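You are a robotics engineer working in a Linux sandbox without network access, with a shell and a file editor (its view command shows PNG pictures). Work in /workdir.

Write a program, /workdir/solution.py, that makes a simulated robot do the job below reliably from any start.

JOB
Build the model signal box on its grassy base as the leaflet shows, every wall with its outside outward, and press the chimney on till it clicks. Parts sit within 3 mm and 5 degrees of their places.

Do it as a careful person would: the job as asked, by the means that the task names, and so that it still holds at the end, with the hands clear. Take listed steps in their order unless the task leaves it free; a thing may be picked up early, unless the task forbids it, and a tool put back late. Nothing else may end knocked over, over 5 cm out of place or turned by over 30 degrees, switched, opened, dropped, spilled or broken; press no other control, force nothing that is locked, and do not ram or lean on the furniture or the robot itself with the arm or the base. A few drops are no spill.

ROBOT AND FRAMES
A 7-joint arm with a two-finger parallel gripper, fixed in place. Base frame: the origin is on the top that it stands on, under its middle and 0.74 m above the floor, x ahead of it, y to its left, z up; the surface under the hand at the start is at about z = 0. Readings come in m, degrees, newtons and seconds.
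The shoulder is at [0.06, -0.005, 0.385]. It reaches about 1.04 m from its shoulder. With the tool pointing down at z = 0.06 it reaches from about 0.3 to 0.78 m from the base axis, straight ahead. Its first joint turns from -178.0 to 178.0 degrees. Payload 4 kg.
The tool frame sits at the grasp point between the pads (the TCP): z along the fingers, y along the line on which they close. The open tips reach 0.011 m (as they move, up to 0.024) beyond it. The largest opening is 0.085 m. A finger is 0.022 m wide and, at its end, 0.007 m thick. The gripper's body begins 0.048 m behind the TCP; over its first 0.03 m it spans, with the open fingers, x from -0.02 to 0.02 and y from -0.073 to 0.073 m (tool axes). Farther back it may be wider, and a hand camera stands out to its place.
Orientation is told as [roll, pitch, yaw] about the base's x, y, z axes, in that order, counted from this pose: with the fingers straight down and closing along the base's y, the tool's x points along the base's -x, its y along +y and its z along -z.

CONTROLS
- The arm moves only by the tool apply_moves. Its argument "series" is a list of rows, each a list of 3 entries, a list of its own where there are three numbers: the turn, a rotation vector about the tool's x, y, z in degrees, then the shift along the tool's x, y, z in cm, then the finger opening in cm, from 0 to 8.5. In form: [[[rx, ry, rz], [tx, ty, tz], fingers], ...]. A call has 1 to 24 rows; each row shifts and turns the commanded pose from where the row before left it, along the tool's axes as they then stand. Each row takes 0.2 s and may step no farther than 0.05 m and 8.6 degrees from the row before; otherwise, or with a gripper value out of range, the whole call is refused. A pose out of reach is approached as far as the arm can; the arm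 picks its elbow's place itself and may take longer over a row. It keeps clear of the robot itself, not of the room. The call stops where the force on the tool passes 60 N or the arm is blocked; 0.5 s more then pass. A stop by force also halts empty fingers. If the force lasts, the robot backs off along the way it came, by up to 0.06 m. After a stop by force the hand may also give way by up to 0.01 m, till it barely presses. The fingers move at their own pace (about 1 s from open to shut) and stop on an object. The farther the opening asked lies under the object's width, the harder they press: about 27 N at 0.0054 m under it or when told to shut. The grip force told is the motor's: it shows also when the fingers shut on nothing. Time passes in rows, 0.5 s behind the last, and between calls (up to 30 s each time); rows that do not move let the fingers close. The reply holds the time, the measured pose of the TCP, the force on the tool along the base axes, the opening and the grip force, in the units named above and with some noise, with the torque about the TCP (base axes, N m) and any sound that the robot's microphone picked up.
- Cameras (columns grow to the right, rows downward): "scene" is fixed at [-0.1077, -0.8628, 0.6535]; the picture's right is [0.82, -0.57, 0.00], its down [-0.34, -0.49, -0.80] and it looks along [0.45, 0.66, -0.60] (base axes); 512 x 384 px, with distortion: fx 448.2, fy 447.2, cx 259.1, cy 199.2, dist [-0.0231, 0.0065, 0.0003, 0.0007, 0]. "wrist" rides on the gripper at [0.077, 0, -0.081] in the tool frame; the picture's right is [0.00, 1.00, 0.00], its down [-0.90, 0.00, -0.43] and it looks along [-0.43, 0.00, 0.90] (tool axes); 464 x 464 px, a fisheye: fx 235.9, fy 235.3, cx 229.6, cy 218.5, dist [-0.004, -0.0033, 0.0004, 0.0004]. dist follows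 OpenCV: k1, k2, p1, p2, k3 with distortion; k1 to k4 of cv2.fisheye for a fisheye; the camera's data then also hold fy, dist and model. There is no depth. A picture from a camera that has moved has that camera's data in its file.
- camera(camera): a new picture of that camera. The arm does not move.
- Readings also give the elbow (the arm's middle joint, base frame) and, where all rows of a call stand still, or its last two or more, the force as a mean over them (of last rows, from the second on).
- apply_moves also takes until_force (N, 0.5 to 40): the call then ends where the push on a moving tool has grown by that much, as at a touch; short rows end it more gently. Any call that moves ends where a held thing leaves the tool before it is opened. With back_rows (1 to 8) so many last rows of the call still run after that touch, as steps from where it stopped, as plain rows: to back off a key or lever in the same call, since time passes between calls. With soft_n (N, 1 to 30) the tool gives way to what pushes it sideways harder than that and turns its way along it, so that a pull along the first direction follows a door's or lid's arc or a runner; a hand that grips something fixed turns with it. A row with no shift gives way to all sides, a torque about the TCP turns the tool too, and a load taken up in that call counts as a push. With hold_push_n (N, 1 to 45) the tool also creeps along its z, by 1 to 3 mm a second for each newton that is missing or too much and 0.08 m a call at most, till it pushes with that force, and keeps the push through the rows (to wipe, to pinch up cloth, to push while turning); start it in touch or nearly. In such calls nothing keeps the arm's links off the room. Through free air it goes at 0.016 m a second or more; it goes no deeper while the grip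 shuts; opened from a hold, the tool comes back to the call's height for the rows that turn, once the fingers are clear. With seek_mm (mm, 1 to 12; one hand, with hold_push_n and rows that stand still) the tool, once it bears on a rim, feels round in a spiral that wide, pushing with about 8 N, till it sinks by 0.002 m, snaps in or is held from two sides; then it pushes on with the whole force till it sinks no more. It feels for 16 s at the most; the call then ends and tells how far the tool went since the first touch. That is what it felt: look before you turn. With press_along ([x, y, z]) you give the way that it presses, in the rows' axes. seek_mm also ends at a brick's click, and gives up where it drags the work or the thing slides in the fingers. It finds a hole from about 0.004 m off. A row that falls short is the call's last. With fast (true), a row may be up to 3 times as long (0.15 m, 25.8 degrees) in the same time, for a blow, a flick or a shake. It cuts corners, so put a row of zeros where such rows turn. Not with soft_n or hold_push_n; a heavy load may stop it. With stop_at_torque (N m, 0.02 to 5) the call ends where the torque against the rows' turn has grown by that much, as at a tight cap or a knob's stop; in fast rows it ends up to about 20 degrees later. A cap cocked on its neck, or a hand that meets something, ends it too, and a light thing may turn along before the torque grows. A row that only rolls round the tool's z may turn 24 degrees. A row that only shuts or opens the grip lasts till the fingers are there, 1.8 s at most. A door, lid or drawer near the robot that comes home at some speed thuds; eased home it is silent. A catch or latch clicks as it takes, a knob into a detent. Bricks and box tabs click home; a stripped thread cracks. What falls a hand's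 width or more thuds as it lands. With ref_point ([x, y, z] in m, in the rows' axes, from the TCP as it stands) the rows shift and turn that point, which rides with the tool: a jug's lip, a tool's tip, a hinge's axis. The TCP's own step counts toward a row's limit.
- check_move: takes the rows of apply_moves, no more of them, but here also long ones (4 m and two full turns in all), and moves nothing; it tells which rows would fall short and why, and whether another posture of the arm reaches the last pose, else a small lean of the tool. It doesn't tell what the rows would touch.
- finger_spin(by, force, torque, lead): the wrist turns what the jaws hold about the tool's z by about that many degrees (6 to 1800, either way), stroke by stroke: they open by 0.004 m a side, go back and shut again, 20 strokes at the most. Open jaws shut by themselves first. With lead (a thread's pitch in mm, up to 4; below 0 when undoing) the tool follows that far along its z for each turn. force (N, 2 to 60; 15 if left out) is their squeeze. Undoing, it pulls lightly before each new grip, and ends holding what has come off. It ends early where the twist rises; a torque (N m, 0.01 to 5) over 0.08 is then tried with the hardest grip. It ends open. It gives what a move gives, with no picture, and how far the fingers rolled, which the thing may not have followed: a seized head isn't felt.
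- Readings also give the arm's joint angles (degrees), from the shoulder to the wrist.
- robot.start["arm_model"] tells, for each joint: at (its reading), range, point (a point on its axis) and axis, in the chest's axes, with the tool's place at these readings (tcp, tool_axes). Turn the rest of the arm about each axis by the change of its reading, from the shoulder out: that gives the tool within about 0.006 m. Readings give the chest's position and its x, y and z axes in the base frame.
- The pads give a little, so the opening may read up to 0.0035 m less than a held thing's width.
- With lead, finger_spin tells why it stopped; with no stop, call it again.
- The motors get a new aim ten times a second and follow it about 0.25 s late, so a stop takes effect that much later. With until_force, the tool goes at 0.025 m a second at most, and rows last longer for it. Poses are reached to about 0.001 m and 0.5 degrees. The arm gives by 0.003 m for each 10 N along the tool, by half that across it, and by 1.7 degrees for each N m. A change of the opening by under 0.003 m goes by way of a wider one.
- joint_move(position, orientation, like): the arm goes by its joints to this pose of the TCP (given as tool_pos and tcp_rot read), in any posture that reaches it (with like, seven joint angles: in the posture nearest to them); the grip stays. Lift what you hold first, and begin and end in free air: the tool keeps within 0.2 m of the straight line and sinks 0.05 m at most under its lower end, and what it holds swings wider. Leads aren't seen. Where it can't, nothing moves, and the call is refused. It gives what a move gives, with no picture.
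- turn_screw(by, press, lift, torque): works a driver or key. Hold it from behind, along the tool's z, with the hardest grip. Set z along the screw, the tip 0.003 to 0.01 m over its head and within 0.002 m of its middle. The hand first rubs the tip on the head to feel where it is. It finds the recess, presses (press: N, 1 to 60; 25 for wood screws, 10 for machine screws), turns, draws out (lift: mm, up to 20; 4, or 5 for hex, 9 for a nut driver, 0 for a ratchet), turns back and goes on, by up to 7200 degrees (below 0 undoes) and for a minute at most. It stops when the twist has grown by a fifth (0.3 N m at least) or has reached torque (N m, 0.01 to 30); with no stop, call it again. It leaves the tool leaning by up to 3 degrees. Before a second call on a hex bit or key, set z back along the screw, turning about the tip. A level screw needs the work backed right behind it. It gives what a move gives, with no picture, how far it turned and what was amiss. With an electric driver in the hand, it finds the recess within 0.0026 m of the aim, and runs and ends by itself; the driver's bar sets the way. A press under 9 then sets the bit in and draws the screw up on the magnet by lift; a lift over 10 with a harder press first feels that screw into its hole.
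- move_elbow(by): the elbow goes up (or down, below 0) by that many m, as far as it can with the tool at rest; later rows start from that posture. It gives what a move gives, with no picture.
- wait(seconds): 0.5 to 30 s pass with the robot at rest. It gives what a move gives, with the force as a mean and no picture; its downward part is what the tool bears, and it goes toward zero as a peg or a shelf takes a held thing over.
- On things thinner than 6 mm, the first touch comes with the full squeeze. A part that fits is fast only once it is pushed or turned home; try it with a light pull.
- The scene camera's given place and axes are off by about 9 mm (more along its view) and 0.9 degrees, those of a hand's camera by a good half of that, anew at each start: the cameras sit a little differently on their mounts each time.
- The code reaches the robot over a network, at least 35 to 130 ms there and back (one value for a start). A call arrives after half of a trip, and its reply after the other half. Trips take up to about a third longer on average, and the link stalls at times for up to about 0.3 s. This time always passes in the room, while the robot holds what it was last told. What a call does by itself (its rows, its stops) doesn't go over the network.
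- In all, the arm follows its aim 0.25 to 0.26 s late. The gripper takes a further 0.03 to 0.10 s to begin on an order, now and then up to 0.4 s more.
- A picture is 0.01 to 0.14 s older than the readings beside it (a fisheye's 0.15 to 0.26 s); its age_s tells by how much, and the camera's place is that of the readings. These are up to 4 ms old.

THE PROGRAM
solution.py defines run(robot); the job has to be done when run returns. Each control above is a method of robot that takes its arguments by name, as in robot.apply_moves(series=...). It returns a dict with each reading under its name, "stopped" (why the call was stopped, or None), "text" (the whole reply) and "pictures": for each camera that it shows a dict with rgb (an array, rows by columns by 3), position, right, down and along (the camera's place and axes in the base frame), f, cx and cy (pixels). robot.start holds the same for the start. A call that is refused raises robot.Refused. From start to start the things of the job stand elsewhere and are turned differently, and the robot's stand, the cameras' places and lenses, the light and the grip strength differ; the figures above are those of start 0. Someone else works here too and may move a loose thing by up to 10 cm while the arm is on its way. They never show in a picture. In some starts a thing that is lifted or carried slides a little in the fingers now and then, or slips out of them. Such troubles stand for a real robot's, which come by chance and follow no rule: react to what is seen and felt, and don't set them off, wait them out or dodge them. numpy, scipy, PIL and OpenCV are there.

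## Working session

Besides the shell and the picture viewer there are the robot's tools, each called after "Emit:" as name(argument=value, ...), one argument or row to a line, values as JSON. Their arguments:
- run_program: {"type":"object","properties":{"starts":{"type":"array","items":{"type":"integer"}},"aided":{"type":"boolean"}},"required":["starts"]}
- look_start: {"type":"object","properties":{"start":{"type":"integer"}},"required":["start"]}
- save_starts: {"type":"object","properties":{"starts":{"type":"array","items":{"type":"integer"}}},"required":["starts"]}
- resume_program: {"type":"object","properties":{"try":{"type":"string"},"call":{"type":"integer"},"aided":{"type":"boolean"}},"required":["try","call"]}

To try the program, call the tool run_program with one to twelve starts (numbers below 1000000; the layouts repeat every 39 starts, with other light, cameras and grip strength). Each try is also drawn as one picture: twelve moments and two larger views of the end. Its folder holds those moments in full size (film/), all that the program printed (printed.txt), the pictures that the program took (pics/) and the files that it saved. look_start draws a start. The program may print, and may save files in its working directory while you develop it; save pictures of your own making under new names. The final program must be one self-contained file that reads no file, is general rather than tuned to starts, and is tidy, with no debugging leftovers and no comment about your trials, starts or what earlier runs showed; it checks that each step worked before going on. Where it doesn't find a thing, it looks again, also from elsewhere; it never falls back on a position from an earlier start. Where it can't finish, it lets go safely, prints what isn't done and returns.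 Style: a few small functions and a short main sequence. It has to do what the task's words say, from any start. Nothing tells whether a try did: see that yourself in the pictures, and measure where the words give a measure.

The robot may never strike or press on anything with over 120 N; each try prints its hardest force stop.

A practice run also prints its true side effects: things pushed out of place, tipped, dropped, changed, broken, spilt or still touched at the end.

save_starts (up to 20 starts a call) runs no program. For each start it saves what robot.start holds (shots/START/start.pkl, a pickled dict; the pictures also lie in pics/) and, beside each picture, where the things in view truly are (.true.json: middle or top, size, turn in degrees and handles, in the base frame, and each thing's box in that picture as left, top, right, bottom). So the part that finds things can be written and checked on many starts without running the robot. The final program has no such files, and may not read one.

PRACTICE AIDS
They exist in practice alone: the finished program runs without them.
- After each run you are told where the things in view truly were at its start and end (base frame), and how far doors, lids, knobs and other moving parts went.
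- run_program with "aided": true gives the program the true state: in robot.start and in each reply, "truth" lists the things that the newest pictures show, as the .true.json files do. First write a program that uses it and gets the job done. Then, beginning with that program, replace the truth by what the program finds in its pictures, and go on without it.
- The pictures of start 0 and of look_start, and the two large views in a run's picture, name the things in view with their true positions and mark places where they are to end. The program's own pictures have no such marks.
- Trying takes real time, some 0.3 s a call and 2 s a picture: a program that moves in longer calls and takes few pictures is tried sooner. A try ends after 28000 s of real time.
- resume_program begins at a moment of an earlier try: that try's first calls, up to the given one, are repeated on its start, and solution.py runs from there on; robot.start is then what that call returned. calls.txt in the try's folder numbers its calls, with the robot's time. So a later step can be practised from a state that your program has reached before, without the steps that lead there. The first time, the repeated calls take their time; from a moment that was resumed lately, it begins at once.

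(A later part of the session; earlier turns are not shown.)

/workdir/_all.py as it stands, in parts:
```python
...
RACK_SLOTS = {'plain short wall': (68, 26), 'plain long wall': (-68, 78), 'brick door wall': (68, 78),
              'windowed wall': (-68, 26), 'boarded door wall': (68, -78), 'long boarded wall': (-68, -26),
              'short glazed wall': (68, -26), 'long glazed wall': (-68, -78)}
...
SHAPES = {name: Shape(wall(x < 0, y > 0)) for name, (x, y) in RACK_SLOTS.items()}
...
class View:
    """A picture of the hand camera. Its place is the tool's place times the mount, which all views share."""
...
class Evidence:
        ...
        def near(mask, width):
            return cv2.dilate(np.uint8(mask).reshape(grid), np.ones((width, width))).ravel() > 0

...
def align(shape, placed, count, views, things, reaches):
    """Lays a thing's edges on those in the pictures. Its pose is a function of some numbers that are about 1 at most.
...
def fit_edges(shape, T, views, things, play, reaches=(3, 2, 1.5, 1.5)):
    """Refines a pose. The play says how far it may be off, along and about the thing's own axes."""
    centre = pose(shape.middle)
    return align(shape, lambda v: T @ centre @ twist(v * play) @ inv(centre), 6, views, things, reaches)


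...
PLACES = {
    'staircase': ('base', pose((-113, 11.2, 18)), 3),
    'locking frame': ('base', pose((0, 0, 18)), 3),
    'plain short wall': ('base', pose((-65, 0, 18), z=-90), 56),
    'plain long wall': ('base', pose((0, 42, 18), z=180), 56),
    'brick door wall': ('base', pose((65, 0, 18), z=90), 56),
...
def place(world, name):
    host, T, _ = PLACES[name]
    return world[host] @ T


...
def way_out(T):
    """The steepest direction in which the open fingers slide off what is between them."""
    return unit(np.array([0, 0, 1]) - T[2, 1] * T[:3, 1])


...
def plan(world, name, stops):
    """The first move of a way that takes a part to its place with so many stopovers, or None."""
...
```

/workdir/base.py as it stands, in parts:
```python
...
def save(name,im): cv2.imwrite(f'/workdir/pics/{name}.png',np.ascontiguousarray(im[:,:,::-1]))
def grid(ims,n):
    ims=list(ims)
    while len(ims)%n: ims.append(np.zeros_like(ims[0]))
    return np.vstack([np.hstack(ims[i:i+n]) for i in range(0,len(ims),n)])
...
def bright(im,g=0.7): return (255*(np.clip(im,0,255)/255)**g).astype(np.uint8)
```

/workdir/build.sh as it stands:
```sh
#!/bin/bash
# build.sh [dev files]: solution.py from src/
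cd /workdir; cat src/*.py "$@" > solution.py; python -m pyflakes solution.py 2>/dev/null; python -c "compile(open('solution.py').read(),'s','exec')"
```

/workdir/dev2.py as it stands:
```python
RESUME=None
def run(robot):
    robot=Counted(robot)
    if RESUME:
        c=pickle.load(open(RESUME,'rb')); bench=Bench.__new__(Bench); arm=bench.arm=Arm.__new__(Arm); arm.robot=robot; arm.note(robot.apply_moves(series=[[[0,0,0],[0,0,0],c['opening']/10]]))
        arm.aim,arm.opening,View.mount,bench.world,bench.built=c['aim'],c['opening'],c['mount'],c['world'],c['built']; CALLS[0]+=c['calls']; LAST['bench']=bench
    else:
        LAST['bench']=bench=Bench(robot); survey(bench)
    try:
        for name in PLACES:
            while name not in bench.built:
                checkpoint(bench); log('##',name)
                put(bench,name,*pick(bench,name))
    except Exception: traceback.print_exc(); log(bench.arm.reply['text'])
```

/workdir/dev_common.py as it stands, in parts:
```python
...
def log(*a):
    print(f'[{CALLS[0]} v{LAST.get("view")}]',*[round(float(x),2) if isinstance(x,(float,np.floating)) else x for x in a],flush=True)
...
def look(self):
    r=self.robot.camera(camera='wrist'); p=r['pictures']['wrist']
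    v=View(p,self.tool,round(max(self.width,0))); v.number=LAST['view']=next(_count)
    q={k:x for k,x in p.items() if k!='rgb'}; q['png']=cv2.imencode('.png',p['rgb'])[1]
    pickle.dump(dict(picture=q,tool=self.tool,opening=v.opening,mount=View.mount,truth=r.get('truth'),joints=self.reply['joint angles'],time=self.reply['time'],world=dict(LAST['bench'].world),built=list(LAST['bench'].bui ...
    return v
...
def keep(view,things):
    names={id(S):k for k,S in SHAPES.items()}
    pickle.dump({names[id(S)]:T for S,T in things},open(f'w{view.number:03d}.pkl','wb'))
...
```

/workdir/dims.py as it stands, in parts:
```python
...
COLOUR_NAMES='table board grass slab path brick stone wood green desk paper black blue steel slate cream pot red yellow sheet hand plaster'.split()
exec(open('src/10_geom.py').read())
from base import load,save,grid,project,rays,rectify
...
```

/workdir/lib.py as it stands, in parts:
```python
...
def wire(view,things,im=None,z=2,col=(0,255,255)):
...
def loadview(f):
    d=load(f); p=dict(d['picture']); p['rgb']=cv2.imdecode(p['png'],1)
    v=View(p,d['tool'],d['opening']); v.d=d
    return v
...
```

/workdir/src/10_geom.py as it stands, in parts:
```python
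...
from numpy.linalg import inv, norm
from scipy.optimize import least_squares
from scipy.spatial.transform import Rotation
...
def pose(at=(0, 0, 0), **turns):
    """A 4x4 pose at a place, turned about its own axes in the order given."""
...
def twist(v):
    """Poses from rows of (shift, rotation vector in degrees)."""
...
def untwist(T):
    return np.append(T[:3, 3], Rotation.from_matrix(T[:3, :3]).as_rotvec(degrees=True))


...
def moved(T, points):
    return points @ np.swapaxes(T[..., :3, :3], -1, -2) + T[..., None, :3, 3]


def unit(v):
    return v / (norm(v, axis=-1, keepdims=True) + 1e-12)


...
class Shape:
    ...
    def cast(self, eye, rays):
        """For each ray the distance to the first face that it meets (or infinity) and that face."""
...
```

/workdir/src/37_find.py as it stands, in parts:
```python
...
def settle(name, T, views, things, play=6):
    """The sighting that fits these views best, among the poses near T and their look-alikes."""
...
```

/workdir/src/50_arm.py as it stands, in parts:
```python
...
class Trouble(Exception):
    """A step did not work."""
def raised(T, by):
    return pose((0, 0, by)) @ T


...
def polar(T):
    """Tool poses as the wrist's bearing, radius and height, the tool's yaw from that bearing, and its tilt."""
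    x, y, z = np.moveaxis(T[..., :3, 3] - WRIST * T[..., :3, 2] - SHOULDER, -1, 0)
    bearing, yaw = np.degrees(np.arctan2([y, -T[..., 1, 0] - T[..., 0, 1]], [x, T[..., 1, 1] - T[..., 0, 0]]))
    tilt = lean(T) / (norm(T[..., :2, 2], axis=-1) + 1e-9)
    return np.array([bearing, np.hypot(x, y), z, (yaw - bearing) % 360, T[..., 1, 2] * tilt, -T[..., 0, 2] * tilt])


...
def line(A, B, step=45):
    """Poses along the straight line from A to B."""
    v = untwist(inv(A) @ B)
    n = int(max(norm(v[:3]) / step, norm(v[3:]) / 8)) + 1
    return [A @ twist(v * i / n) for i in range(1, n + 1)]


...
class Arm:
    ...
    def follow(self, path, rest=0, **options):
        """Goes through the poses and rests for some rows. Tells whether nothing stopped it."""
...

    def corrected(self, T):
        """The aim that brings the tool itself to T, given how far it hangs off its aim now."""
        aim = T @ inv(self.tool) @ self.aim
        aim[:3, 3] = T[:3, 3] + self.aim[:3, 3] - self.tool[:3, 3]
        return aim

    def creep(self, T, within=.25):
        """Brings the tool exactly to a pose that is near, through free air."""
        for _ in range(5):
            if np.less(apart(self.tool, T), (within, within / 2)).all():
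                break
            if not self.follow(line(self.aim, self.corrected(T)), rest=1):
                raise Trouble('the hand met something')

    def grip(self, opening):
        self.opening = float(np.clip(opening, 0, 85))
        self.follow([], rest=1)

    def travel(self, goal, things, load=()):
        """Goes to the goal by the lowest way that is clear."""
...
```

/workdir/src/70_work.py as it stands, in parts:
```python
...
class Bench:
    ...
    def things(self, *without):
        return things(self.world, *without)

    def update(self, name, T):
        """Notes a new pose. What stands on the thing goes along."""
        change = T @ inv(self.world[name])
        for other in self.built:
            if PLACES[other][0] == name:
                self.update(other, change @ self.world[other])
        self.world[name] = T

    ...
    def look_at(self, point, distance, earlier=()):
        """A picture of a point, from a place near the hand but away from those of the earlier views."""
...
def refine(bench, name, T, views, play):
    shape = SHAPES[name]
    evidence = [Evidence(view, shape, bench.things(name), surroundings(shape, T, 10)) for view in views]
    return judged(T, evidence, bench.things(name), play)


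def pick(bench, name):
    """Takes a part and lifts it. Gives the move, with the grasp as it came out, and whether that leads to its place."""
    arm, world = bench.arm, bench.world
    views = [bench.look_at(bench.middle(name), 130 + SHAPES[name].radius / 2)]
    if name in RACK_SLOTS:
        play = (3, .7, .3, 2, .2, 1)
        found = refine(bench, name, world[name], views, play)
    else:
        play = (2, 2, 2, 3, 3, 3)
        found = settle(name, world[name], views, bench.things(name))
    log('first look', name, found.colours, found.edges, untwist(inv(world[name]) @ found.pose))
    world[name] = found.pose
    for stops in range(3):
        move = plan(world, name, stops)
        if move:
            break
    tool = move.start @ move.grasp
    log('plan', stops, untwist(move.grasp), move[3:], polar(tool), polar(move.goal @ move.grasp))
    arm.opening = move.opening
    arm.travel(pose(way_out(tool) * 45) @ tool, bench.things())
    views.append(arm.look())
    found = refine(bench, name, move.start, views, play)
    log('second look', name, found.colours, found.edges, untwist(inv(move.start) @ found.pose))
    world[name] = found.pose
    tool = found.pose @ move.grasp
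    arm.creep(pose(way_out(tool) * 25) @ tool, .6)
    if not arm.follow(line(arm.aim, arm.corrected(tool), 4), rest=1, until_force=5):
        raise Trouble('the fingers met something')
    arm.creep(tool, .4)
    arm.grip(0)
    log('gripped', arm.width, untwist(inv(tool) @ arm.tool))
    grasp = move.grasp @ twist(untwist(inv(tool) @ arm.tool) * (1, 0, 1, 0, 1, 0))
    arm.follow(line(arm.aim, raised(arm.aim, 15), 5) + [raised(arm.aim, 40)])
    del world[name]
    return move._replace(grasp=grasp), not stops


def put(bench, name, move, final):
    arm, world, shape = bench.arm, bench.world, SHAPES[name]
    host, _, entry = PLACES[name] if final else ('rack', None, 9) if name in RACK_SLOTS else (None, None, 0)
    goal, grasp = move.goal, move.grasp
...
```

View /workdir/pics/a.png

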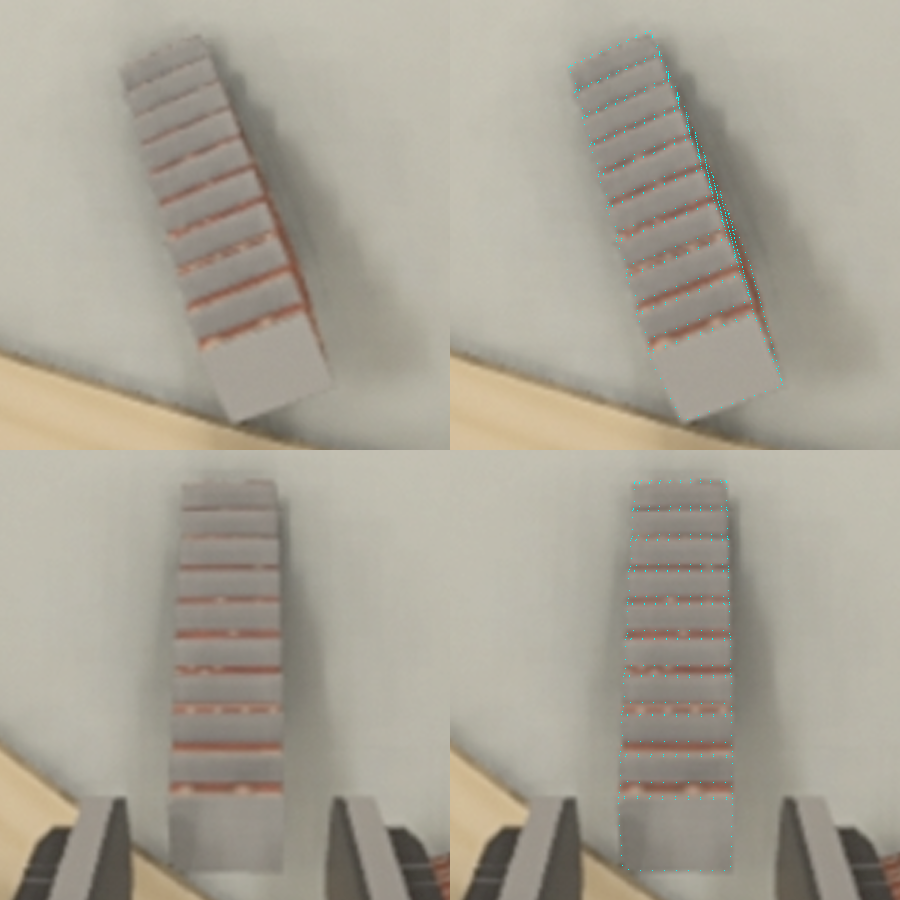

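```bash
cd /workdir
python - <<'E'
import re
def sub(f,a,b):
    s=open(f).read(); assert s.count(a)==1,(f,a,s.count(a)); open(f,'w').write(s.replace(a,b))
sub('src/10_geom.py','import least_squares','import linprog')
s=open('src/50_arm.py').read()
i=s.index('    def corrected'); j=s.index('    def grip')
s=s[:i]+'''    def creep(self, T, point=(0, 0, 0), within=.35):
        """Brings the tool, and above all a point that rides with it, to a pose that is near.
        The arm rounds its aims, so they are shifted by what is missing till the tool is near enough."""
        for share in 1, 1, .7, .6, .6, .5:
            here, there = moved(np.array([self.tool, T]), np.array([point], float))[:, 0]
            turn = Rotation.from_matrix(T[:3, :3] @ self.tool[:3, :3].T).as_rotvec(degrees=True)
            turn *= norm(turn) > .42
            if norm((there - here) * (1, 1, .3)) < within and not turn.any():
                break
            aim = twist(np.r_[here + share * (there - here), share * turn]) @ pose(-here) @ self.aim
            if not self.follow(line(self.aim, aim), rest=1):
                raise Trouble('the hand met something')

    def feel(self, shift, force, step=1.):
        """Moves in small steps till the force has grown by so much. Tells whether it has."""
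        count = int(np.ceil(norm(shift) / step))
        return not self.follow([pose(np.multiply(shift, i / count)) @ self.aim for i in range(1, count + 1)], until_force=force)

'''+s[j:]
open('src/50_arm.py','w').write(s)
open('src/37_find.py','a').write('''

def rested(shape, T, things):
    """The pose in which a thing that is about at T comes to rest on the table or on other things."""
    points = moved(T, np.vstack([shape.points[shape.planes[shape.face, :3] @ T[2, :3] < -.5], shape.corners]))
    middle, support = moved(T, shape.middle[None])[0], np.zeros(len(points))
    eye = middle + (0, 0, 2000)
    rays = unit(points - eye)
    for other, P in things:
        top = eye[2] + rays[:, 2] * other.cast(moved(inv(P), eye[None])[0], rays @ P[:3, :3])[0]
        support = np.where((top > support) & (top < points[:, 2] + 4), top, support)
    x, y, _ = (points - middle).T
    rise, *tilt = linprog([1, 0, 0], np.c_[x * 0 - 1, -y, x], points[:, 2] - support, bounds=[(None, None), (-.2, .2), (-.2, .2)]).x
    return twist([*(middle + (0, 0, rise)), *np.degrees(tilt), 0]) @ pose(-middle) @ T


def grounded(shape, found, views, things):
    """Puts a sighting down on what is under it, unless the pictures speak against that."""
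    T = found.pose
    for _ in range(2):
        T = rested(shape, T, things)
        middle = moved(T, shape.middle[None])[0]
        T, edges = align(shape, lambda v: pose(middle + (2 * v[0], 2 * v[1], 0), z=3 * v[2]) @ pose(-middle) @ T,
                         3, views, things, (3, 2, 1.5))
    log('  grounded', found.edges, edges, untwist(inv(found.pose) @ T))
    return found._replace(pose=T) if edges > .85 * found.edges else found
''')
s=open('src/70_work.py').read()
i=s.index('def pick(')
s=s[:i]+'''def pick(bench, name):
    """Takes a part and lifts it. Gives the move, with the grasp as it came out, and whether that leads to its place."""
    arm, world, shape = bench.arm, bench.world, SHAPES[name]
    views = [bench.look_at(bench.middle(name), 130 + shape.radius / 2)]
    if name in RACK_SLOTS:
        play = (3, .7, .1, 2, .1, 1)
        found = refine(bench, name, world[name], views, play)
    else:
        play = (2, 2, 2, 3, 3, 3)
        found = grounded(shape, settle(name, world[name], views, bench.things(name)), views, bench.things(name))
    log('first look', name, found.colours, found.edges, untwist(inv(world[name]) @ found.pose))
    if found.edges < .3:
        raise Trouble('it is gone')
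    world[name] = found.pose
    for stops in range(3):
        move = plan(world, name, stops)
        if move:
            break
    tool = move.start @ move.grasp
    log('plan', stops, untwist(move.grasp), [float(v) for v in move[3:]], polar(tool), polar(move.goal @ move.grasp))
    arm.opening = float(move.opening)
    arm.travel(pose(way_out(tool) * 45) @ tool, bench.things())
    views.append(arm.look())
    found = refine(bench, name, move.start, views, play)
    if name not in RACK_SLOTS:
        found = grounded(shape, found, views, bench.things(name))
    log('second look', name, found.colours, found.edges, untwist(inv(move.start) @ found.pose))
    if found.edges < .3:
        raise Trouble('it is gone')
    world[name] = found.pose
    tool = found.pose @ move.grasp
    arm.creep(pose(way_out(tool) * 25) @ tool, within=.7)
    if arm.feel(tool[:3, 3] - arm.tool[:3, 3], 5, 4):
        raise Trouble('the fingers met something')
    arm.creep(tool, within=.6)
    arm.grip(0)
    log('gripped', arm.width, untwist(inv(tool) @ arm.tool))
    grasp = move.grasp @ twist(untwist(inv(tool) @ arm.tool) * (1, 0, 1, 0, 1, 0))
    if not arm.follow(line(arm.aim, raised(arm.aim, 15), 5) + [raised(arm.aim, 40)]):
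        raise Trouble('lifting failed')
    del world[name]
    return move._replace(grasp=grasp), not stops


def put(bench, name, move, final):
    arm, world, shape = bench.arm, bench.world, SHAPES[name]
    host, _, entry = PLACES[name] if final else ('rack', None, 9) if name in RACK_SLOTS else (None, None, 0)
    goal, grasp = move.goal, move.grasp
    load = [moved(inv(grasp), shape.points[::5])]
    hover = raised(goal, entry + 14) @ grasp
    if shape.radius > 80:
        hover = raised(hover, 15) @ pose((-100, 0, 0))
    arm.travel(hover, bench.things(), load)
    view = arm.look()
    world[name] = arm.tool @ inv(grasp)
    if host:
        found = refine(bench, host, world[host], [view], (2, 2, .1, .05, .05, 1))
        log('host', host, found.colours, found.edges, untwist(inv(world[host]) @ found.pose))
        if found.edges < .3:
            raise Trouble('the host is gone')
        goal = found.pose @ inv(world[host]) @ goal
        bench.update(host, found.pose)
    held, edges = align(shape, lambda v: arm.tool @ pose((0, 0, 15)) @ twist(v * (1, .2, .5, .2, .7, .2)) @ pose((0, 0, -15)) @ inv(grasp), 6, [view], bench.things(name), (3, 2, 1.5, 1.5))
    log('held', edges, arm.width, untwist(inv(arm.tool) @ held @ grasp))
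    keep(view, bench.things(name) + [(shape, held)])
    del world[name]
    grasp = inv(held) @ arm.tool
    if shape.radius > 80:
        arm.follow(line(arm.aim, raised(goal @ grasp, entry + 25)))
    foot = inv(grasp)[:3, 3]
    for offset in [(0, 0), (0, 0), (.7, 0), (-.7, 0), (0, .7), (0, -.7), (.7, .7), (-.7, -.7), (.7, -.7), (-.7, .7)]:
        arm.creep(raised(goal @ pose((*offset, 0)) @ grasp, entry + 3), foot)
        log('above', untwist(inv(raised(goal, entry + 3)) @ arm.tool @ inv(grasp)))
        stopped = arm.feel((0, 0, -min(entry + 6, 9)), 4) or arm.feel((0, 0, -max(entry - 7, .1)), 6, 4) or arm.feel((0, 0, -8), 4)
        off = untwist(inv(goal) @ arm.tool @ inv(grasp))
        log('down', off, arm.reply['ft_force'], arm.reply['torque'], stopped)
        if off[2] < 1.3 or (name == 'roof' and off[2] < 3):
            break
    else:
        raise Trouble('it does not go in')
    if name == 'chimney' and final:
        log(arm.robot.apply_moves(series=[[[0, 0, 0], [0, 0, .1], 0]] * 10, until_force=25)['text'])
    world[name] = arm.tool @ inv(grasp)
    arm.grip(move.release)
    arm.follow(line(arm.aim, raised(arm.aim, 25), 8) + [raised(arm.aim, 55)], rest=2)
    view = arm.look()
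    found = refine(bench, name, goal, [view], (1, 1, .3, .7, .3, 1))
    log('placed', found.colours, found.edges, untwist(inv(goal) @ found.pose))
    world[name] = found.pose
    keep(view, bench.things())
    if final:
        bench.built.append(name)
'''
open('src/70_work.py','w').write(s)
E
./build.sh dev_common.py dev2.py
```

```text
(no output)
```

Emit:
run_program(
  starts=[0],
)

```text
start 0: the program ran to its end; ended at 585 s after 350 calls; force stops 0; side effects: none; picture: runs/012_start0/film.png
truly, at the start (base frame, m): grassy kit base middle [0.302, -0.117, 0.04], turned -86.0 degrees; windowed long brick wall middle [0.311, 0.236, 0.034], turned -90.0 degrees; plain long brick wall middle [0.363, 0.236, 0.034], turned -90.0 degrees; plain short brick wall middle [0.311, 0.1, 0.034], turned -90.0 degrees; brick door wall middle [0.363, 0.1, 0.034], turned -90.0 degrees; long glazed wall middle [0.207, 0.236, 0.031], turned -90.0 degrees; long boarded wall middle [0.259, 0.236, 0.031], turned -90.0 degrees; boarded door wall middle [0.207, 0.1, 0.031], turned -90.0 degrees; short glazed wall middle [0.259, 0.1, 0.031], turned -90.0 degrees; locking frame middle [0.367, -0.54, 0.019], turned -65.0 degrees; cabin floor middle [0.252, -0.37, 0.041], turned -90.0 degrees; lever frame middle [0.463, -0.545, 0.014], turned 89.0 degrees; round stove middle [0.281, -0.56, 0.018], turned -138.0 degrees; slate roof middle [0.393, -0.375, 0.03], turned -90.0 degrees; brick staircase middle [0.071, -0.441, 0.031], turned 43.0 degrees; brick chimney middle [0.084, -0.331, 0.018], turned 61.0 degrees
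truly, at the end (base frame, m): grassy kit base middle [0.302, -0.117, 0.04], turned -86.0 degrees; windowed long brick wall middle [0.262, -0.157, 0.046], turned -86.0 degrees; brick door wall middle [0.309, -0.218, 0.046], turned 4.0 degrees; long glazed wall middle [0.263, -0.157, 0.105], turned -86.0 degrees; short glazed wall middle [0.309, -0.218, 0.105], turned 4.0 degrees; cabin floor middle [0.305, -0.154, 0.102], turned -86.0 degrees; slate roof middle [0.306, -0.154, 0.148], turned -87.0 degrees; brick chimney middle [0.34, -0.194, 0.167], turned 93.0 degrees; signal box leaflet middle [0.57, -0.12, 0.133], turned -90.0 degrees; fittings board middle [0.3, -0.415, 0.007], turned -90.0 degrees; slotted wall board middle [0.285, 0.18, 0.008], turned -90.0 degrees
03 -0.21 -0.54 -0.04 -0.24 -0.05]
[300 v60] down [ 0.59  0.45  0.06 -0.04 -0.14  0.05] [0.3, 0.8, 0.8] [0.02, 0.02, 0.0] True
[303 v61] placed 3.61 0.82 [-0.    0.36  0.02 -0.08  0.01 -0.04]
[303 v61] === checkpoint 13 time 515.0 cpu 72
[303 v61] ## roof
[305 v62]   grounded 0.65 0.55 [-0.88  0.32  0.39 -1.   -1.17  0.32]
[305 v62] first look roof 3.65 0.65 [-0.13  0.38  1.08 -0.81  0.81 -0.58]
[305 v62] plan 0 [ -0.     0.    53.47 180.     0.     0.  ] [14.5, 26.5, 26.5] [-48.9  507.95 -15.57 138.42   1.17   0.07] [-32.08 288.51 102.03 126.06   0.01  -0.04]
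[307 v63]   grounded 0.7 0.45 [ 0.18  0.48  2.68  0.17 -2.13  0.22]
[307 v63] second look roof 3.66 0.7 [-0.07 -0.42 -0.84 -0.08 -0.9   0.23]
[310 v63] gripped 14.8 [ 0.17 -0.03 -1.24  0.16  0.17  0.06]
[313 v64] host floor 1.08 0.62 [ 0.3   0.6  -0.    0.    0.   -0.35]
[313 v64] held 0.72 14.8 [-0.31  0.06 -0.45 -0.05  0.29 -0.01]
[316 v64] above [-0.11 -0.33 -0.11  0.11 -0.24 -0.21]
[319 v64] down [ 0.64  0.23  0.09  0.01 -0.14 -0.21] [0.6, 0.6, -0.2] [0.1, 0.05, 0.02] True
[322 v65] placed 3.32 0.78 [ 0.76  0.11  0.06  0.12  0.01 -0.21]
[322 v65] === checkpoint 14 time 547.1 cpu 75
[322 v65] ## chimney
[324 v66]   grounded 0.44 0.48 [ 0.53  0.28 -0.29  0.87 -1.09  3.8 ]
[324 v66] first look chimney 2.84 0.44 [  0.13   0.45  -0.79  -0.4   -0.47 173.6 ]
[324 v66] plan 0 [ -0.     0.    33.05   0.   180.     0.  ] [16.0, 28.0, 28.0] [-85.78 332.42 -42.45 142.6    0.    -0.  ] [-34.87 339.95 106.73 128.29   0.03  -0.16]
[326 v67]   grounded 0.6 0.57 [-0.19  0.09  0.84  0.14 -0.46  0.4 ]
[326 v67] second look chimney 3.02 0.6 [-0.06  0.05 -0.    0.   -0.    2.43]
[334 v67] gripped 15.2 [ 0.2   0.22  0.05  0.1  -0.1  -0.14]
[337 v68] host roof 3.41 0.65 [-0.43 -0.29  0.02 -0.   -0.    0.08]
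[337 v68] held 0.48 15.2 [-0.7  -0.01 -0.05 -0.   -0.14 -0.  ]
[343 v68] above [ 0.58 -0.11  0.15 -0.04 -0.22 -0.09]
[346 v68] down [ 0.52 -0.06  0.05  0.06 -0.12 -0.09] [-0.1, -1.2, 1.8] [-0.05, 0.06, 0.03] True
[347 v68] time: 581.3
tool_pos: [0.34, -0.1944, 0.182]
tcp_rot: [-0.4, -0.1, 93.4]
ft_force: [-4.4, 2.6, 23.6]
torque: [0.0, 0.13, 0.04]
gripper_width: 0.0152
gripper_force: 26.6
joint angles: [-21.9, 26.2, 17.7, 124.8, -15.8, 30.9, -35.1]
elbow: [0.232, -0.0749, 0.7595]
joints allow a turn about the tool's z of: [190.0, -300.0]
chest position: [-0.0002, 0.0, 0.3848]
chest axes: [[1.0, 0.0, 0.0003], [0.0, 1.0, -0.0002], [-0.0003, 0.0002, 1.0]]
[350 v69] placed 2.62 0.59 [-0.47 -0.18 -0.05 -0.06 -0.    0.02]
```

```bash
cd /workdir; grep -v "grounded\|plan 0" runs/012_start0/printed.txt | sed -n 10,140p | cut -c1-150; grep -i "click\|sound\|thud" runs/012_start0/replies.txt | cut -c1-700 | head
```

```text
[20 v9] === checkpoint 0 time 34.1 cpu 39
[20 v9] ## staircase
[22 v10] first look staircase 2.73 0.72 [-0.77 -0.01 -1.13  0.73  1.62  0.56]
[24 v11] second look staircase 2.85 0.69 [-0.15 -0.15 -0.   -0.   -0.   -0.26]
[29 v11] gripped 22.2 [ 0.28 -0.1  -0.06 -0.   -0.1  -0.07]
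[33 v12] host base 3.31 0.64 [-0.25  0.6   0.02 -0.    0.   -0.15]
[33 v12] held 0.59 22.2 [-0.65  0.07 -0.22 -0.    0.16  0.02]
[34 v12] above [-0.03 -0.2  -0.62  0.    0.25 -0.04]
[35 v12] down [ 0.17 -0.22  0.48  0.    0.25 -0.04] [0.8, -0.1, 1.5] [-0.02, -0.03, 0.0] True
[38 v13] placed 1.29 0.65 [-0.07  0.13  0.01  0.08 -0.01 -0.02]
[38 v13] === checkpoint 1 time 94.6 cpu 42
[38 v13] ## locking frame
[40 v14] first look locking frame 2.38 0.74 [   0.13    0.56    1.73    1.41    2.06 -179.78]
[42 v15] second look locking frame 2.63 0.7 [ 0.02  0.07 -0.   -0.   -0.   -0.08]
[49 v15] gripped 18.1 [-0.42 -0.27  0.19  0.1  -0.2  -0.21]
[52 v16] host base 3.32 0.76 [ 0.01 -0.31  0.02 -0.    0.    0.13]
[52 v16] held 0.49 18.1 [-0.04  0.03  0.14 -0.01 -0.39  0.03]
[58 v16] above [ 0.1  -0.48  0.22 -0.09 -0.38 -0.07]
[59 v16] down [ 0.25 -0.39 -0.18 -0.09 -0.28 -0.07] [0.3, 0.3, 1.2] [0.0, 0.0, 0.0] True
[62 v17] placed 2.71 0.48 [-0.42 -0.43  0.02 -0.14  0.   -0.03]
[62 v17] === checkpoint 2 time 131.2 cpu 45
[62 v17] ## plain short wall
[64 v18] first look plain short wall 2.97 0.76 [-0.24  0.28  0.    0.26  0.01 -0.02]
[66 v19] second look plain short wall 3.03 0.72 [ 0.04 -0.06  0.08 -0.22  0.02 -0.16]
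[70 v19] gripped 5.1 [-0.19  0.13  0.48 -0.28 -0.04 -0.15]
[73 v20] host base 3.22 0.65 [ 0.04  0.04 -0.01  0.    0.01  0.11]
[73 v20] held 0.65 5.1 [0.09 0.17 0.23 0.13 0.05 0.1 ]
[77 v20] above [ 0.31  0.08  0.16 -0.01 -0.11  0.04]
[80 v20] down [ 0.39 -0.04 -0.11 -0.01 -0.01  0.04] [0.9, 0.1, 0.6] [0.01, -0.07, 0.01] True
[83 v21] placed 3.62 0.8 [ 0.    0.45  0.04 -0.11  0.    0.12]
[83 v21] === checkpoint 3 time 166.8 cpu 48
[83 v21] ## plain long wall
[85 v22] first look plain long wall 3.32 0.75 [ 0.07  0.67  0.    1.03 -0.   -0.12]
[87 v23] second look plain long wall 3.5 0.69 [-0.18 -0.25  0.05 -0.58  0.01  0.04]
[90 v23] gripped 4.8 [ 0.41 -0.47  0.96  0.25 -0.21  0.25]
[94 v24] host base 3.02 0.69 [-0.1  -0.21 -0.01 -0.   -0.   -0.18]
[94 v24] held 0.77 4.8 [ 0.55  0.28  0.13  0.08 -0.05  0.11]
[100 v24] above [-0.21 -0.29  0.09  0.12 -0.03 -0.19]
[103 v24] down [ 0.35  0.28  0.19 -0.08 -0.23 -0.19] [-0.4, -1.5, -0.4] [-0.07, 0.02, -0.01] True
[106 v25] placed 3.68 0.9 [-0.    0.33  0.08 -0.06  0.01 -0.16]
[106 v25] === checkpoint 4 time 202.4 cpu 50
[106 v25] ## brick door wall
[108 v26] first look brick door wall 2.92 0.8 [-0.14  0.23  0.    0.58  0.02 -0.1 ]
[110 v27] second look brick door wall 2.98 0.7 [-0.03  0.2   0.08 -0.07  0.01  0.16]
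[113 v27] gripped 4.8 [ 0.22 -0.13  0.41 -0.11  0.03  0.3 ]
[116 v28] host base 2.6 0.75 [ 0.01  0.05  0.    0.   -0.   -0.1 ]
[116 v28] held 0.8 4.8 [-0.12  0.04  0.11 -0.05  0.18  0.08]
[118 v28] above [ 0.16 -0.12  0.47  0.04 -0.05 -0.25]
[121 v28] down [ 0.1   0.29 -0.03 -0.06 -0.15 -0.25] [0.2, -0.7, -0.1] [-0.02, -0.02, 0.03] True
[124 v29] placed 3.78 0.65 [-0.04  0.31  0.03 -0.07 -0.    0.04]
[124 v29] === checkpoint 5 time 231.5 cpu 52
[124 v29] ## windowed wall
[126 v30] first look windowed wall 3.72 0.51 [-0.15 -0.19 -0.   -0.71  0.    0.19]
[128 v31] second look windowed wall 3.73 0.57 [-0.07  0.13 -0.    0.48  0.   -0.31]
[133 v31] gripped 4.5 [ 0.74 -1.09  0.32 -0.03 -0.   -0.09]
[136 v32] host base 2.39 0.63 [-0.19  0.02  0.01  0.    0.    0.2 ]
[136 v32] held 0.71 4.5 [ 0.02  0.06 -0.09 -0.05  0.04  0.02]
[137 v32] above [ 0.21 -0.12  0.37  0.15  0.14 -0.09]
[140 v32] down [ 0.62 -0.05  0.07  0.15  0.14 -0.09] [0.1, 0.4, 0.4] [-0.03, 0.04, -0.03] True
[143 v33] placed 3.82 0.78 [-0.    0.01  0.04  0.01  0.    0.09]
[143 v33] === checkpoint 6 time 261.2 cpu 54
[143 v33] ## floor
[145 v34] first look floor 3.28 0.69 [-0.53  0.49  0.87  0.19 -0.15  0.01]
[147 v35] second look floor 3.39 0.69 [ 0.18 -0.27 -0.22 -0.19  0.15 -0.07]
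[156 v35] gripped 14.1 [ 0.55 -0.07  0.21  0.02 -0.04 -0.14]
[159 v36] host base 0.22 0.41 [-0.45  0.11 -0.    0.    0.   -0.06]
[159 v36] held 0.62 14.1 [-0.12  0.02  0.2  -0.    0.16  0.09]
[166 v36] above [-0.48  0.77 -0.26 -0.2   0.09  0.01]
[167 v36] down [ 0.21  0.53  0.16 -0.2  -0.11  0.01] [-0.1, 0.0, -0.8] [-0.06, -0.05, 0.03] True
[170 v37] placed 3.48 0.67 [ 0.23  0.6   0.    0.03  0.01 -0.02]
[170 v37] === checkpoint 7 time 300.5 cpu 58
[170 v37] ## stove
[172 v38] first look stove 3.43 0.63 [ -0.28  -0.57   2.29  -1.76  -1.5  -88.32]
[174 v39] second look stove 3.14 0.66 [ 0.    0.06 -0.   -0.   -0.    0.13]
[184 v39] gripped 15.6 [ 0.61  0.34 -0.15  0.2   0.    0.05]
[187 v40] host floor 2.81 0.61 [ 0.25  0.38  0.01  0.    0.   -0.05]
[187 v40] held 0.31 15.6 [ 0.24 -0.04  0.1  -0.01 -0.1   0.  ]
[190 v40] above [-0.07 -0.1  -0.4   0.25  0.2  -0.14]
[191 v40] down [ 0.82 -0.21  0.    0.25  0.2  -0.14] [-0.4, -0.1, 0.0] [0.02, 0.02, 0.0] True
[194 v41] placed 2.2 0.57 [ 0.6  -0.14 -0.04  0.04 -0.   -0.01]
[194 v41] === checkpoint 8 time 333.8 cpu 60
[194 v41] ## lever frame
[196 v42] first look lever frame 3.1 0.46 [ 1.97  1.37  1.35  6.94 -8.75  3.21]
[198 v43] second look lever frame 3.29 0.69 [-0.07 -0.15 -0.03 -0.01 -0.   -0.19]
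[203 v43] gripped 14.2 [ 0.13 -0.07  0.77  0.09  0.1   0.08]
[207 v44] host floor 2.96 0.62 [ 0.02 -0.3   0.02  0.   -0.    0.17]
[207 v44] held 0.48 14.2 [-0.47  0.01 -0.23  0.    0.11  0.01]
[213 v44] above [-0.42 -0.28  0.45 -0.14  0.19 -0.21]
[214 v44] down [ 0.47  0.16  0.15 -0.14  0.09 -0.21] [-0.1, -0.4, 0.4] [-0.01, 0.0, 0.01] True
[217 v45] placed 2.9 0.49 [-0.68  0.47 -0.01  0.11 -0.01 -0.06]
[217 v45] === checkpoint 9 time 368.8 cpu 63
[217 v45] ## boarded door wall
[219 v46] first look boarded door wall 0.44 0.71 [-0.15  0.08  0.    0.25  0.   -0.04]
[221 v47] second look boarded door wall 0.13 0.77 [-0.06  0.28 -0.01  0.12 -0.   -0.16]
[225 v47] gripped 4.7 [ 0.1  -0.33 -0.65  0.3  -0.1  -0.27]
[228 v48] host floor 2.39 0.59 [-0.15  0.05  0.    0.   -0.    0.1 ]
[228 v48] held 0.71 4.7 [ 0.05  0.04 -0.   -0.02 -0.03  0.03]
[233 v48] above [-0.22  0.11 -0.63  0.33  0.13  0.16]
[236 v48] down [0.22 0.59 0.09 0.33 0.03 0.16] [1.1, -0.5, 0.7] [-0.01, -0.01, -0.03] True
[239 v49] placed 2.75 0.75 [ 0.    0.42  0.02 -0.1  -0.   -0.08]
[239 v49] === checkpoint 10 time 403.2 cpu 65
[239 v49] ## long boarded wall
[241 v50] first look long boarded wall 1.01 0.85 [-0.11 -0.11 -0.    0.09  0.    0.01]
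[243 v51] second look long boarded wall 0.94 0.87 [ 0.03 -0.03 -0.   -0.04  0.01  0.01]
[247 v51] gripped 4.7 [ 0.84  0.37  0.72  0.15  0.09 -0.04]
[251 v52] host floor 3.18 0.65 [ 0.61 -0.23 -0.   -0.   -0.   -0.12]
[251 v52] held 0.73 4.7 [ 0.42  0.15 -0.01  0.02 -0.01  0.06]
[252 v52] above [-0.05  0.19 -0.06 -0.08 -0.28 -0.06]
[255 v52] down [ 0.01 -0.52 -0.06 -0.18 -0.18 -0.06] [1.0, 0.7, 0.7] [-0.04, 0.0, -0.03] True
[258 v53] placed 3.47 0.88 [-0.   -0.46  0.01  0.11  0.01 -0.12]
[258 v53] === checkpoint 11 time 435.2 cpu 67
[258 v53] ## short glazed wall
[260 v54] first look short glazed wall 1.39 0.81 [-0.09 -0.17 -0.01 -0.27 -0.    0.05]
[262 v55] second look short glazed wall 1.34 0.79 [ 0.03  0.27 -0.01  0.26 -0.   -0.13]
[266 v55] gripped 4.9 [ 0.34 -0.18  0.31 -0.31  0.1  -0.04]
[270 v56] host floor 3.07 0.6 [-0.37 -0.22  0.   -0.    0.    0.02]
[270 v56] held 0.75 4.9 [ 0.14  0.04  0.02  0.01 -0.25  0.04]
[276 v56] above [-0.14 -0.64 -0.27 -0.01 -0.31 -0.05]
[279 v56] down [ 0.01  0.05  0.03 -0.01 -0.31 -0.05] [-0.3, 0.6, 0.3] [-0.01, 0.04, -0.01] True
[282 v57] placed 3.33 0.65 [-0.    0.16  0.01 -0.04  0.   -0.02]
[282 v57] === checkpoint 12 time 479.2 cpu 69
[282 v57] ## long glazed wall
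[284 v58] first look long glazed wall 1.28 0.77 [ 0.14 -0.43 -0.   -0.16 -0.    0.03]
[286 v59] second look long glazed wall 1.23 0.79 [-0.02 -0.09  0.01 -0.18 -0.01 -0.03]
[292 v59] gripped 4.5 [ 0.56 -0.1   0.23 -0.24 -0.09 -0.26]
[295 v60] host floor 1.95 0.62 [-0.05 -0.04  0.   -0.   -0.   -0.14]
[295 v60] held 0.62 4.5 [ 0.17  0.07  0.03 -0.1   0.18  0.07]
[297 v60] above [ 0.03 -0.21 -0.54 -0.04 -0.24 -0.05]
[300 v60] down [ 0.59  0.45  0.06 -0.04 -0.14  0.05] [0.3, 0.8, 0.8] [0.02, 0.02, 0.0] True
[303 v61] placed 3.61 0.82 [-0.    0.36  0.02 -0.08  0.01 -0.04]
[303 v61] === checkpoint 13 time 515.0 cpu 72
```

View /workdir/runs/012_start0/film.png

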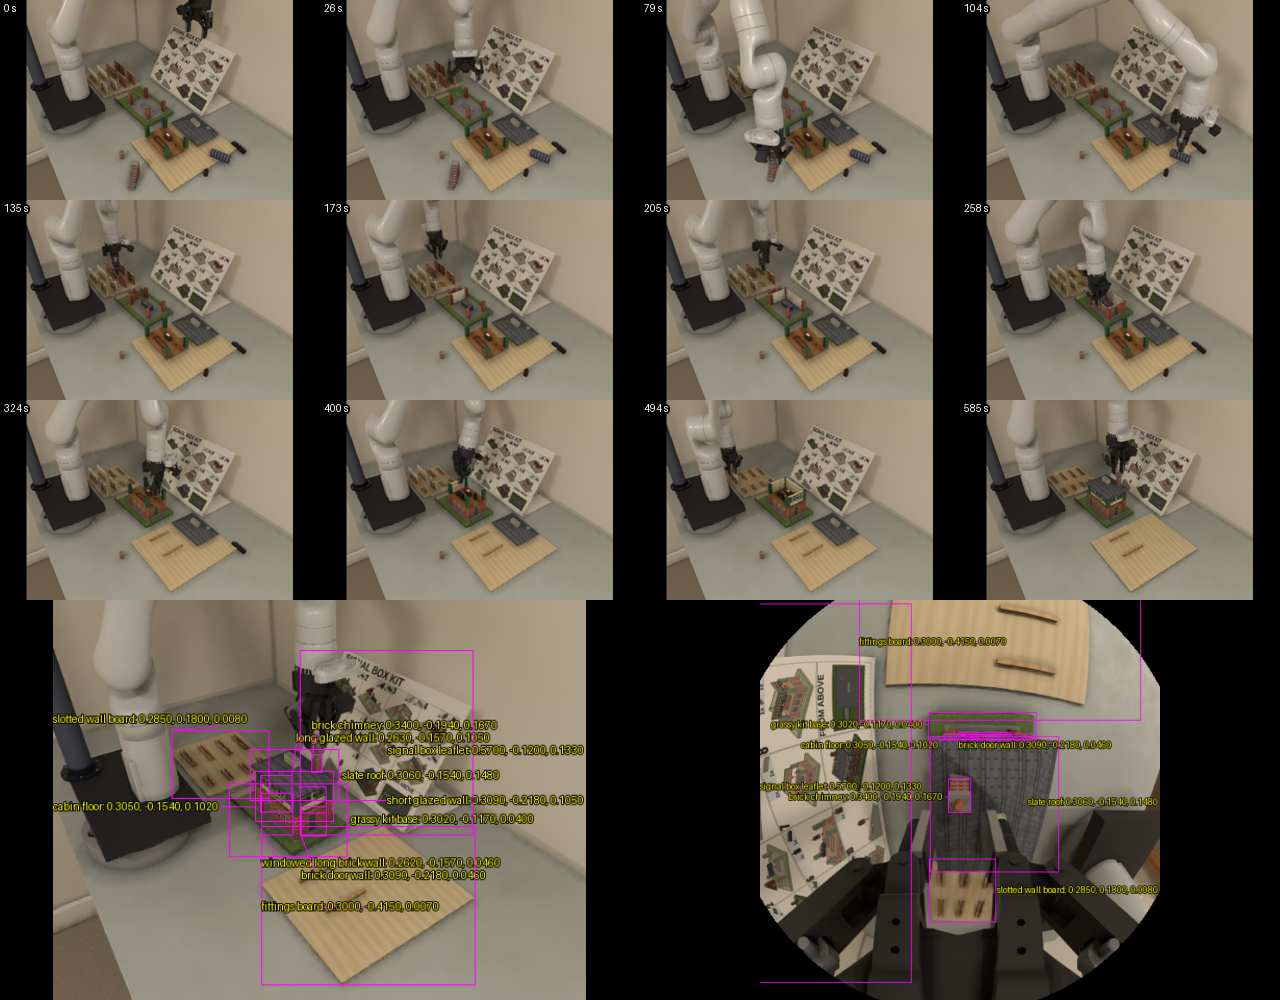

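```bash
cd /workdir && tail -9 runs/012_start0/replies.txt | sed -E 's/joint angles.*chest axes[^|]*//' | cut -c1-420; tail -8 runs/012_start0/calls.txt | cut -c1-250; awk '{print length}' runs/012_start0/replies.txt | sort -n | tail -1
```

```text
342 apply_moves {'series': (2, [-0.12, -0.2, 0.21], 0.0)} -> time: 573.2 | tool_pos: [0.3392, -0.195, 0.1915] | tcp_rot: [-0.2, -0.2, 93.4] | ft_force: [-0.5, 0.7, 0.6] | torque: [0.0, 0.0, -0.03] | gripper_width: 0.0152 | gripper_force: 26.7 | 
343 apply_moves {'series': (2, [-0.1, -0.17, 0.17], 0.0)} -> time: 574.2 | tool_pos: [0.3396, -0.1942, 0.1913] | tcp_rot: [-0.2, -0.2, 93.4] | ft_force: [-0.5, 0.1, 0.0] | torque: [-0.02, -0.04, 0.01] | gripper_width: 0.0152 | gripper_force: 26.5 | 
344 apply_moves {'series': (9, [0.02, 0.03, 9.0], 0.0), 'until_force': 4} -> time: 576.6 | tool_pos: [0.3395, -0.1941, 0.1831] | tcp_rot: [-0.2, -0.2, 93.4] | ft_force: [0.2, 0.1, 2.0] | torque: [0.02, 0.02, 0.01] | gripper_width: 0.0152 | gripper_force: 27.1 | 
345 apply_moves {'series': (1, [0.0, 0.0, 0.1], 0.0), 'until_force': 6} -> time: 577.5 | tool_pos: [0.3396, -0.1942, 0.183] | tcp_rot: [-0.2, -0.2, 93.4] | ft_force: [0.7, -0.8, 2.0] | torque: [0.0, -0.01, -0.02] | gripper_width: 0.0152 | gripper_force: 26.7 | 
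346 apply_moves {'series': (8, [0.02, 0.02, 8.0], 0.0), 'until_force': 4} -> time: 578.7 | tool_pos: [0.3396, -0.1942, 0.1822] | tcp_rot: [-0.1, -0.1, 93.4] | ft_force: [-0.1, -1.2, 1.8] | torque: [-0.05, 0.06, 0.03] | gripper_width: 0.0152 | gripper_force: 26.8 | | heard: snap | stopped in row 3: the force on the tool changed by as much as was asked; the commanded pose now lies on the row's line, as far along as the
347 apply_moves {'series': (10, [0.0, 0.0, 10.0], 0), 'until_force': 25} -> time: 581.3 | tool_pos: [0.34, -0.1944, 0.182] | tcp_rot: [-0.4, -0.1, 93.4] | ft_force: [-4.4, 2.6, 23.6] | torque: [0.0, 0.13, 0.04] | gripper_width: 0.0152 | gripper_force: 26.6 | 
348 apply_moves {'series': (1, [0.0, 0.0, 0.0], 2.8)} -> time: 583.0 | tool_pos: [0.3399, -0.1943, 0.182] | tcp_rot: [-0.4, -0.1, 93.4] | ft_force: [0.1, -0.5, 0.1] | mean force: [-0.09, 0.07, 0.22] | torque: [-0.01, 0.01, 0.01] | gripper_width: 0.0276 | gripper_force: 0.0 | 
349 apply_moves {'series': (7, [-0.1, -0.1, -55.0], 2.8)} -> time: 585.0 | tool_pos: [0.3397, -0.1945, 0.2263] | tcp_rot: [-0.4, -0.1, 93.4] | ft_force: [0.3, 0.0, -0.1] | mean force: [-0.08, -0.01, 0.77] | torque: [-0.01, -0.02, 0.01] | gripper_width: 0.0276 | gripper_force: 0.1 | 
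350 camera {'camera': 'wrist'} -> taken
343 574.2 s apply_moves
344 576.6 s apply_moves
345 577.5 s apply_moves
346 578.7 s apply_moves
347 581.3 s apply_moves
348 583.0 s apply_moves
349 585.0 s apply_moves
350 585.2 s camera
697
```

```bash
cd /workdir
cat > t.py <<'E'
from lib import *
log=print
vs=[loadview(f'runs/012_start0/v{i:03d}.pkl') for i in (62,63)]
View.mount=vs[0].d['mount']; w=vs[1].d['world']; S=SHAPES['roof']; T=w['roof']
print(untwist(T))
for n in w:
    if n!='roof': print(n,untwist(rested(S,T,[(SHAPES[n],w[n])])))
ims=[wire(v,[(S,T)],z=1) for v in vs]
vs=[loadview(f'runs/012_start0/v{i:03d}.pkl') for i in (46,47,36,64)]
ims+=[bright(v.rgb) for v in vs]
save('a',grid(ims,3))
E
python t.py
```

```text
[ 393.44 -375.36    6.53    0.86    0.98  -90.48]
stand [ 393.47 -375.86    0.01   -0.     -0.    -90.48]
base [ 393.47 -375.86    0.01   -0.     -0.    -90.48]
leaflet and room [ 393.47 -375.86    0.01   -0.     -0.    -90.48]
rack [ 393.47 -375.86    0.01   -0.     -0.    -90.48]
board [ 393.47 -375.86    6.01   -0.     -0.    -90.48]
chimney [ 393.47 -375.86    0.01   -0.     -0.    -90.48]
staircase [ 393.47 -375.86    0.01   -0.     -0.    -90.48]
locking frame [ 393.47 -375.86    0.01   -0.     -0.    -90.48]
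plain short wall [ 393.47 -375.86    0.01   -0.     -0.    -90.48]
plain long wall [ 393.47 -375.86    0.01   -0.     -0.    -90.48]
brick door wall [ 393.47 -375.86    0.01   -0.     -0.    -90.48]
windowed wall [ 393.47 -375.86    0.01   -0.     -0.    -90.48]
floor [ 393.47 -375.86    0.01   -0.     -0.    -90.48]
stove [ 393.47 -375.86    0.01   -0.     -0.    -90.48]
lever frame [ 393.47 -375.86    0.01   -0.     -0.    -90.48]
boarded door wall [ 393.47 -375.86    0.01   -0.     -0.    -90.48]
long boarded wall [ 393.47 -375.86    0.01   -0.     -0.    -90.48]
short glazed wall [ 393.47 -375.86    0.01   -0.     -0.    -90.48]
long glazed wall [ 393.47 -375.86    0.01   -0.     -0.    -90.48]
```

View /workdir/pics/a.png

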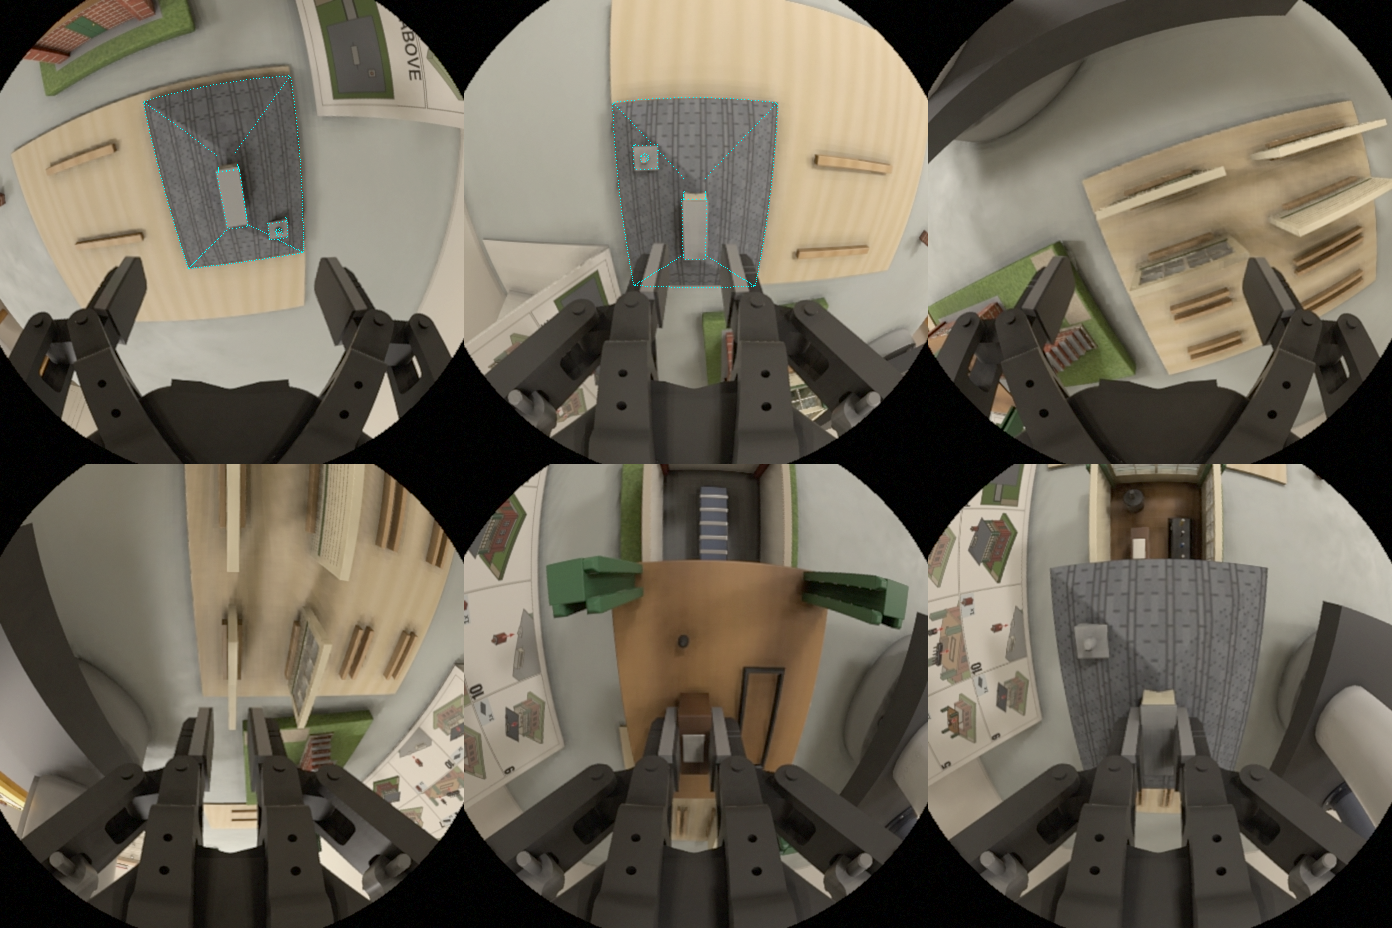

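```bash
cd /workdir && cat > t.py <<'E'
from lib import *
import lib
lib.log=print
vs=[loadview(f'runs/012_start0/v{i:03d}.pkl') for i in (62,63)]
View.mount=vs[0].d['mount']; w=vs[1].d['world']; S=SHAPES['roof']; T=w['roof']; th=things(w,'roof')
T,e=fit_edges(S,T,vs,th,np.array([2,2,2,3,3,3])); print(untwist(T),e)
R=rested(S,T,th); print(untwist(R))
for n in w:
    if n!='roof':
        r=untwist(rested(S,T,[(SHAPES[n],w[n])]))
        if r[2]>.1: print(n,r)
print(untwist(w['board']))
E
python t.py
```

```text
[ 393.01 -375.27    5.69    0.08    0.34  -90.24] 0.7041666666666667
[ 393.08 -375.38    6.      0.     -0.    -90.24]
board [ 393.08 -375.38    6.      0.     -0.    -90.24]
[ 299.81 -415.32    0.      0.      0.     89.97]
```

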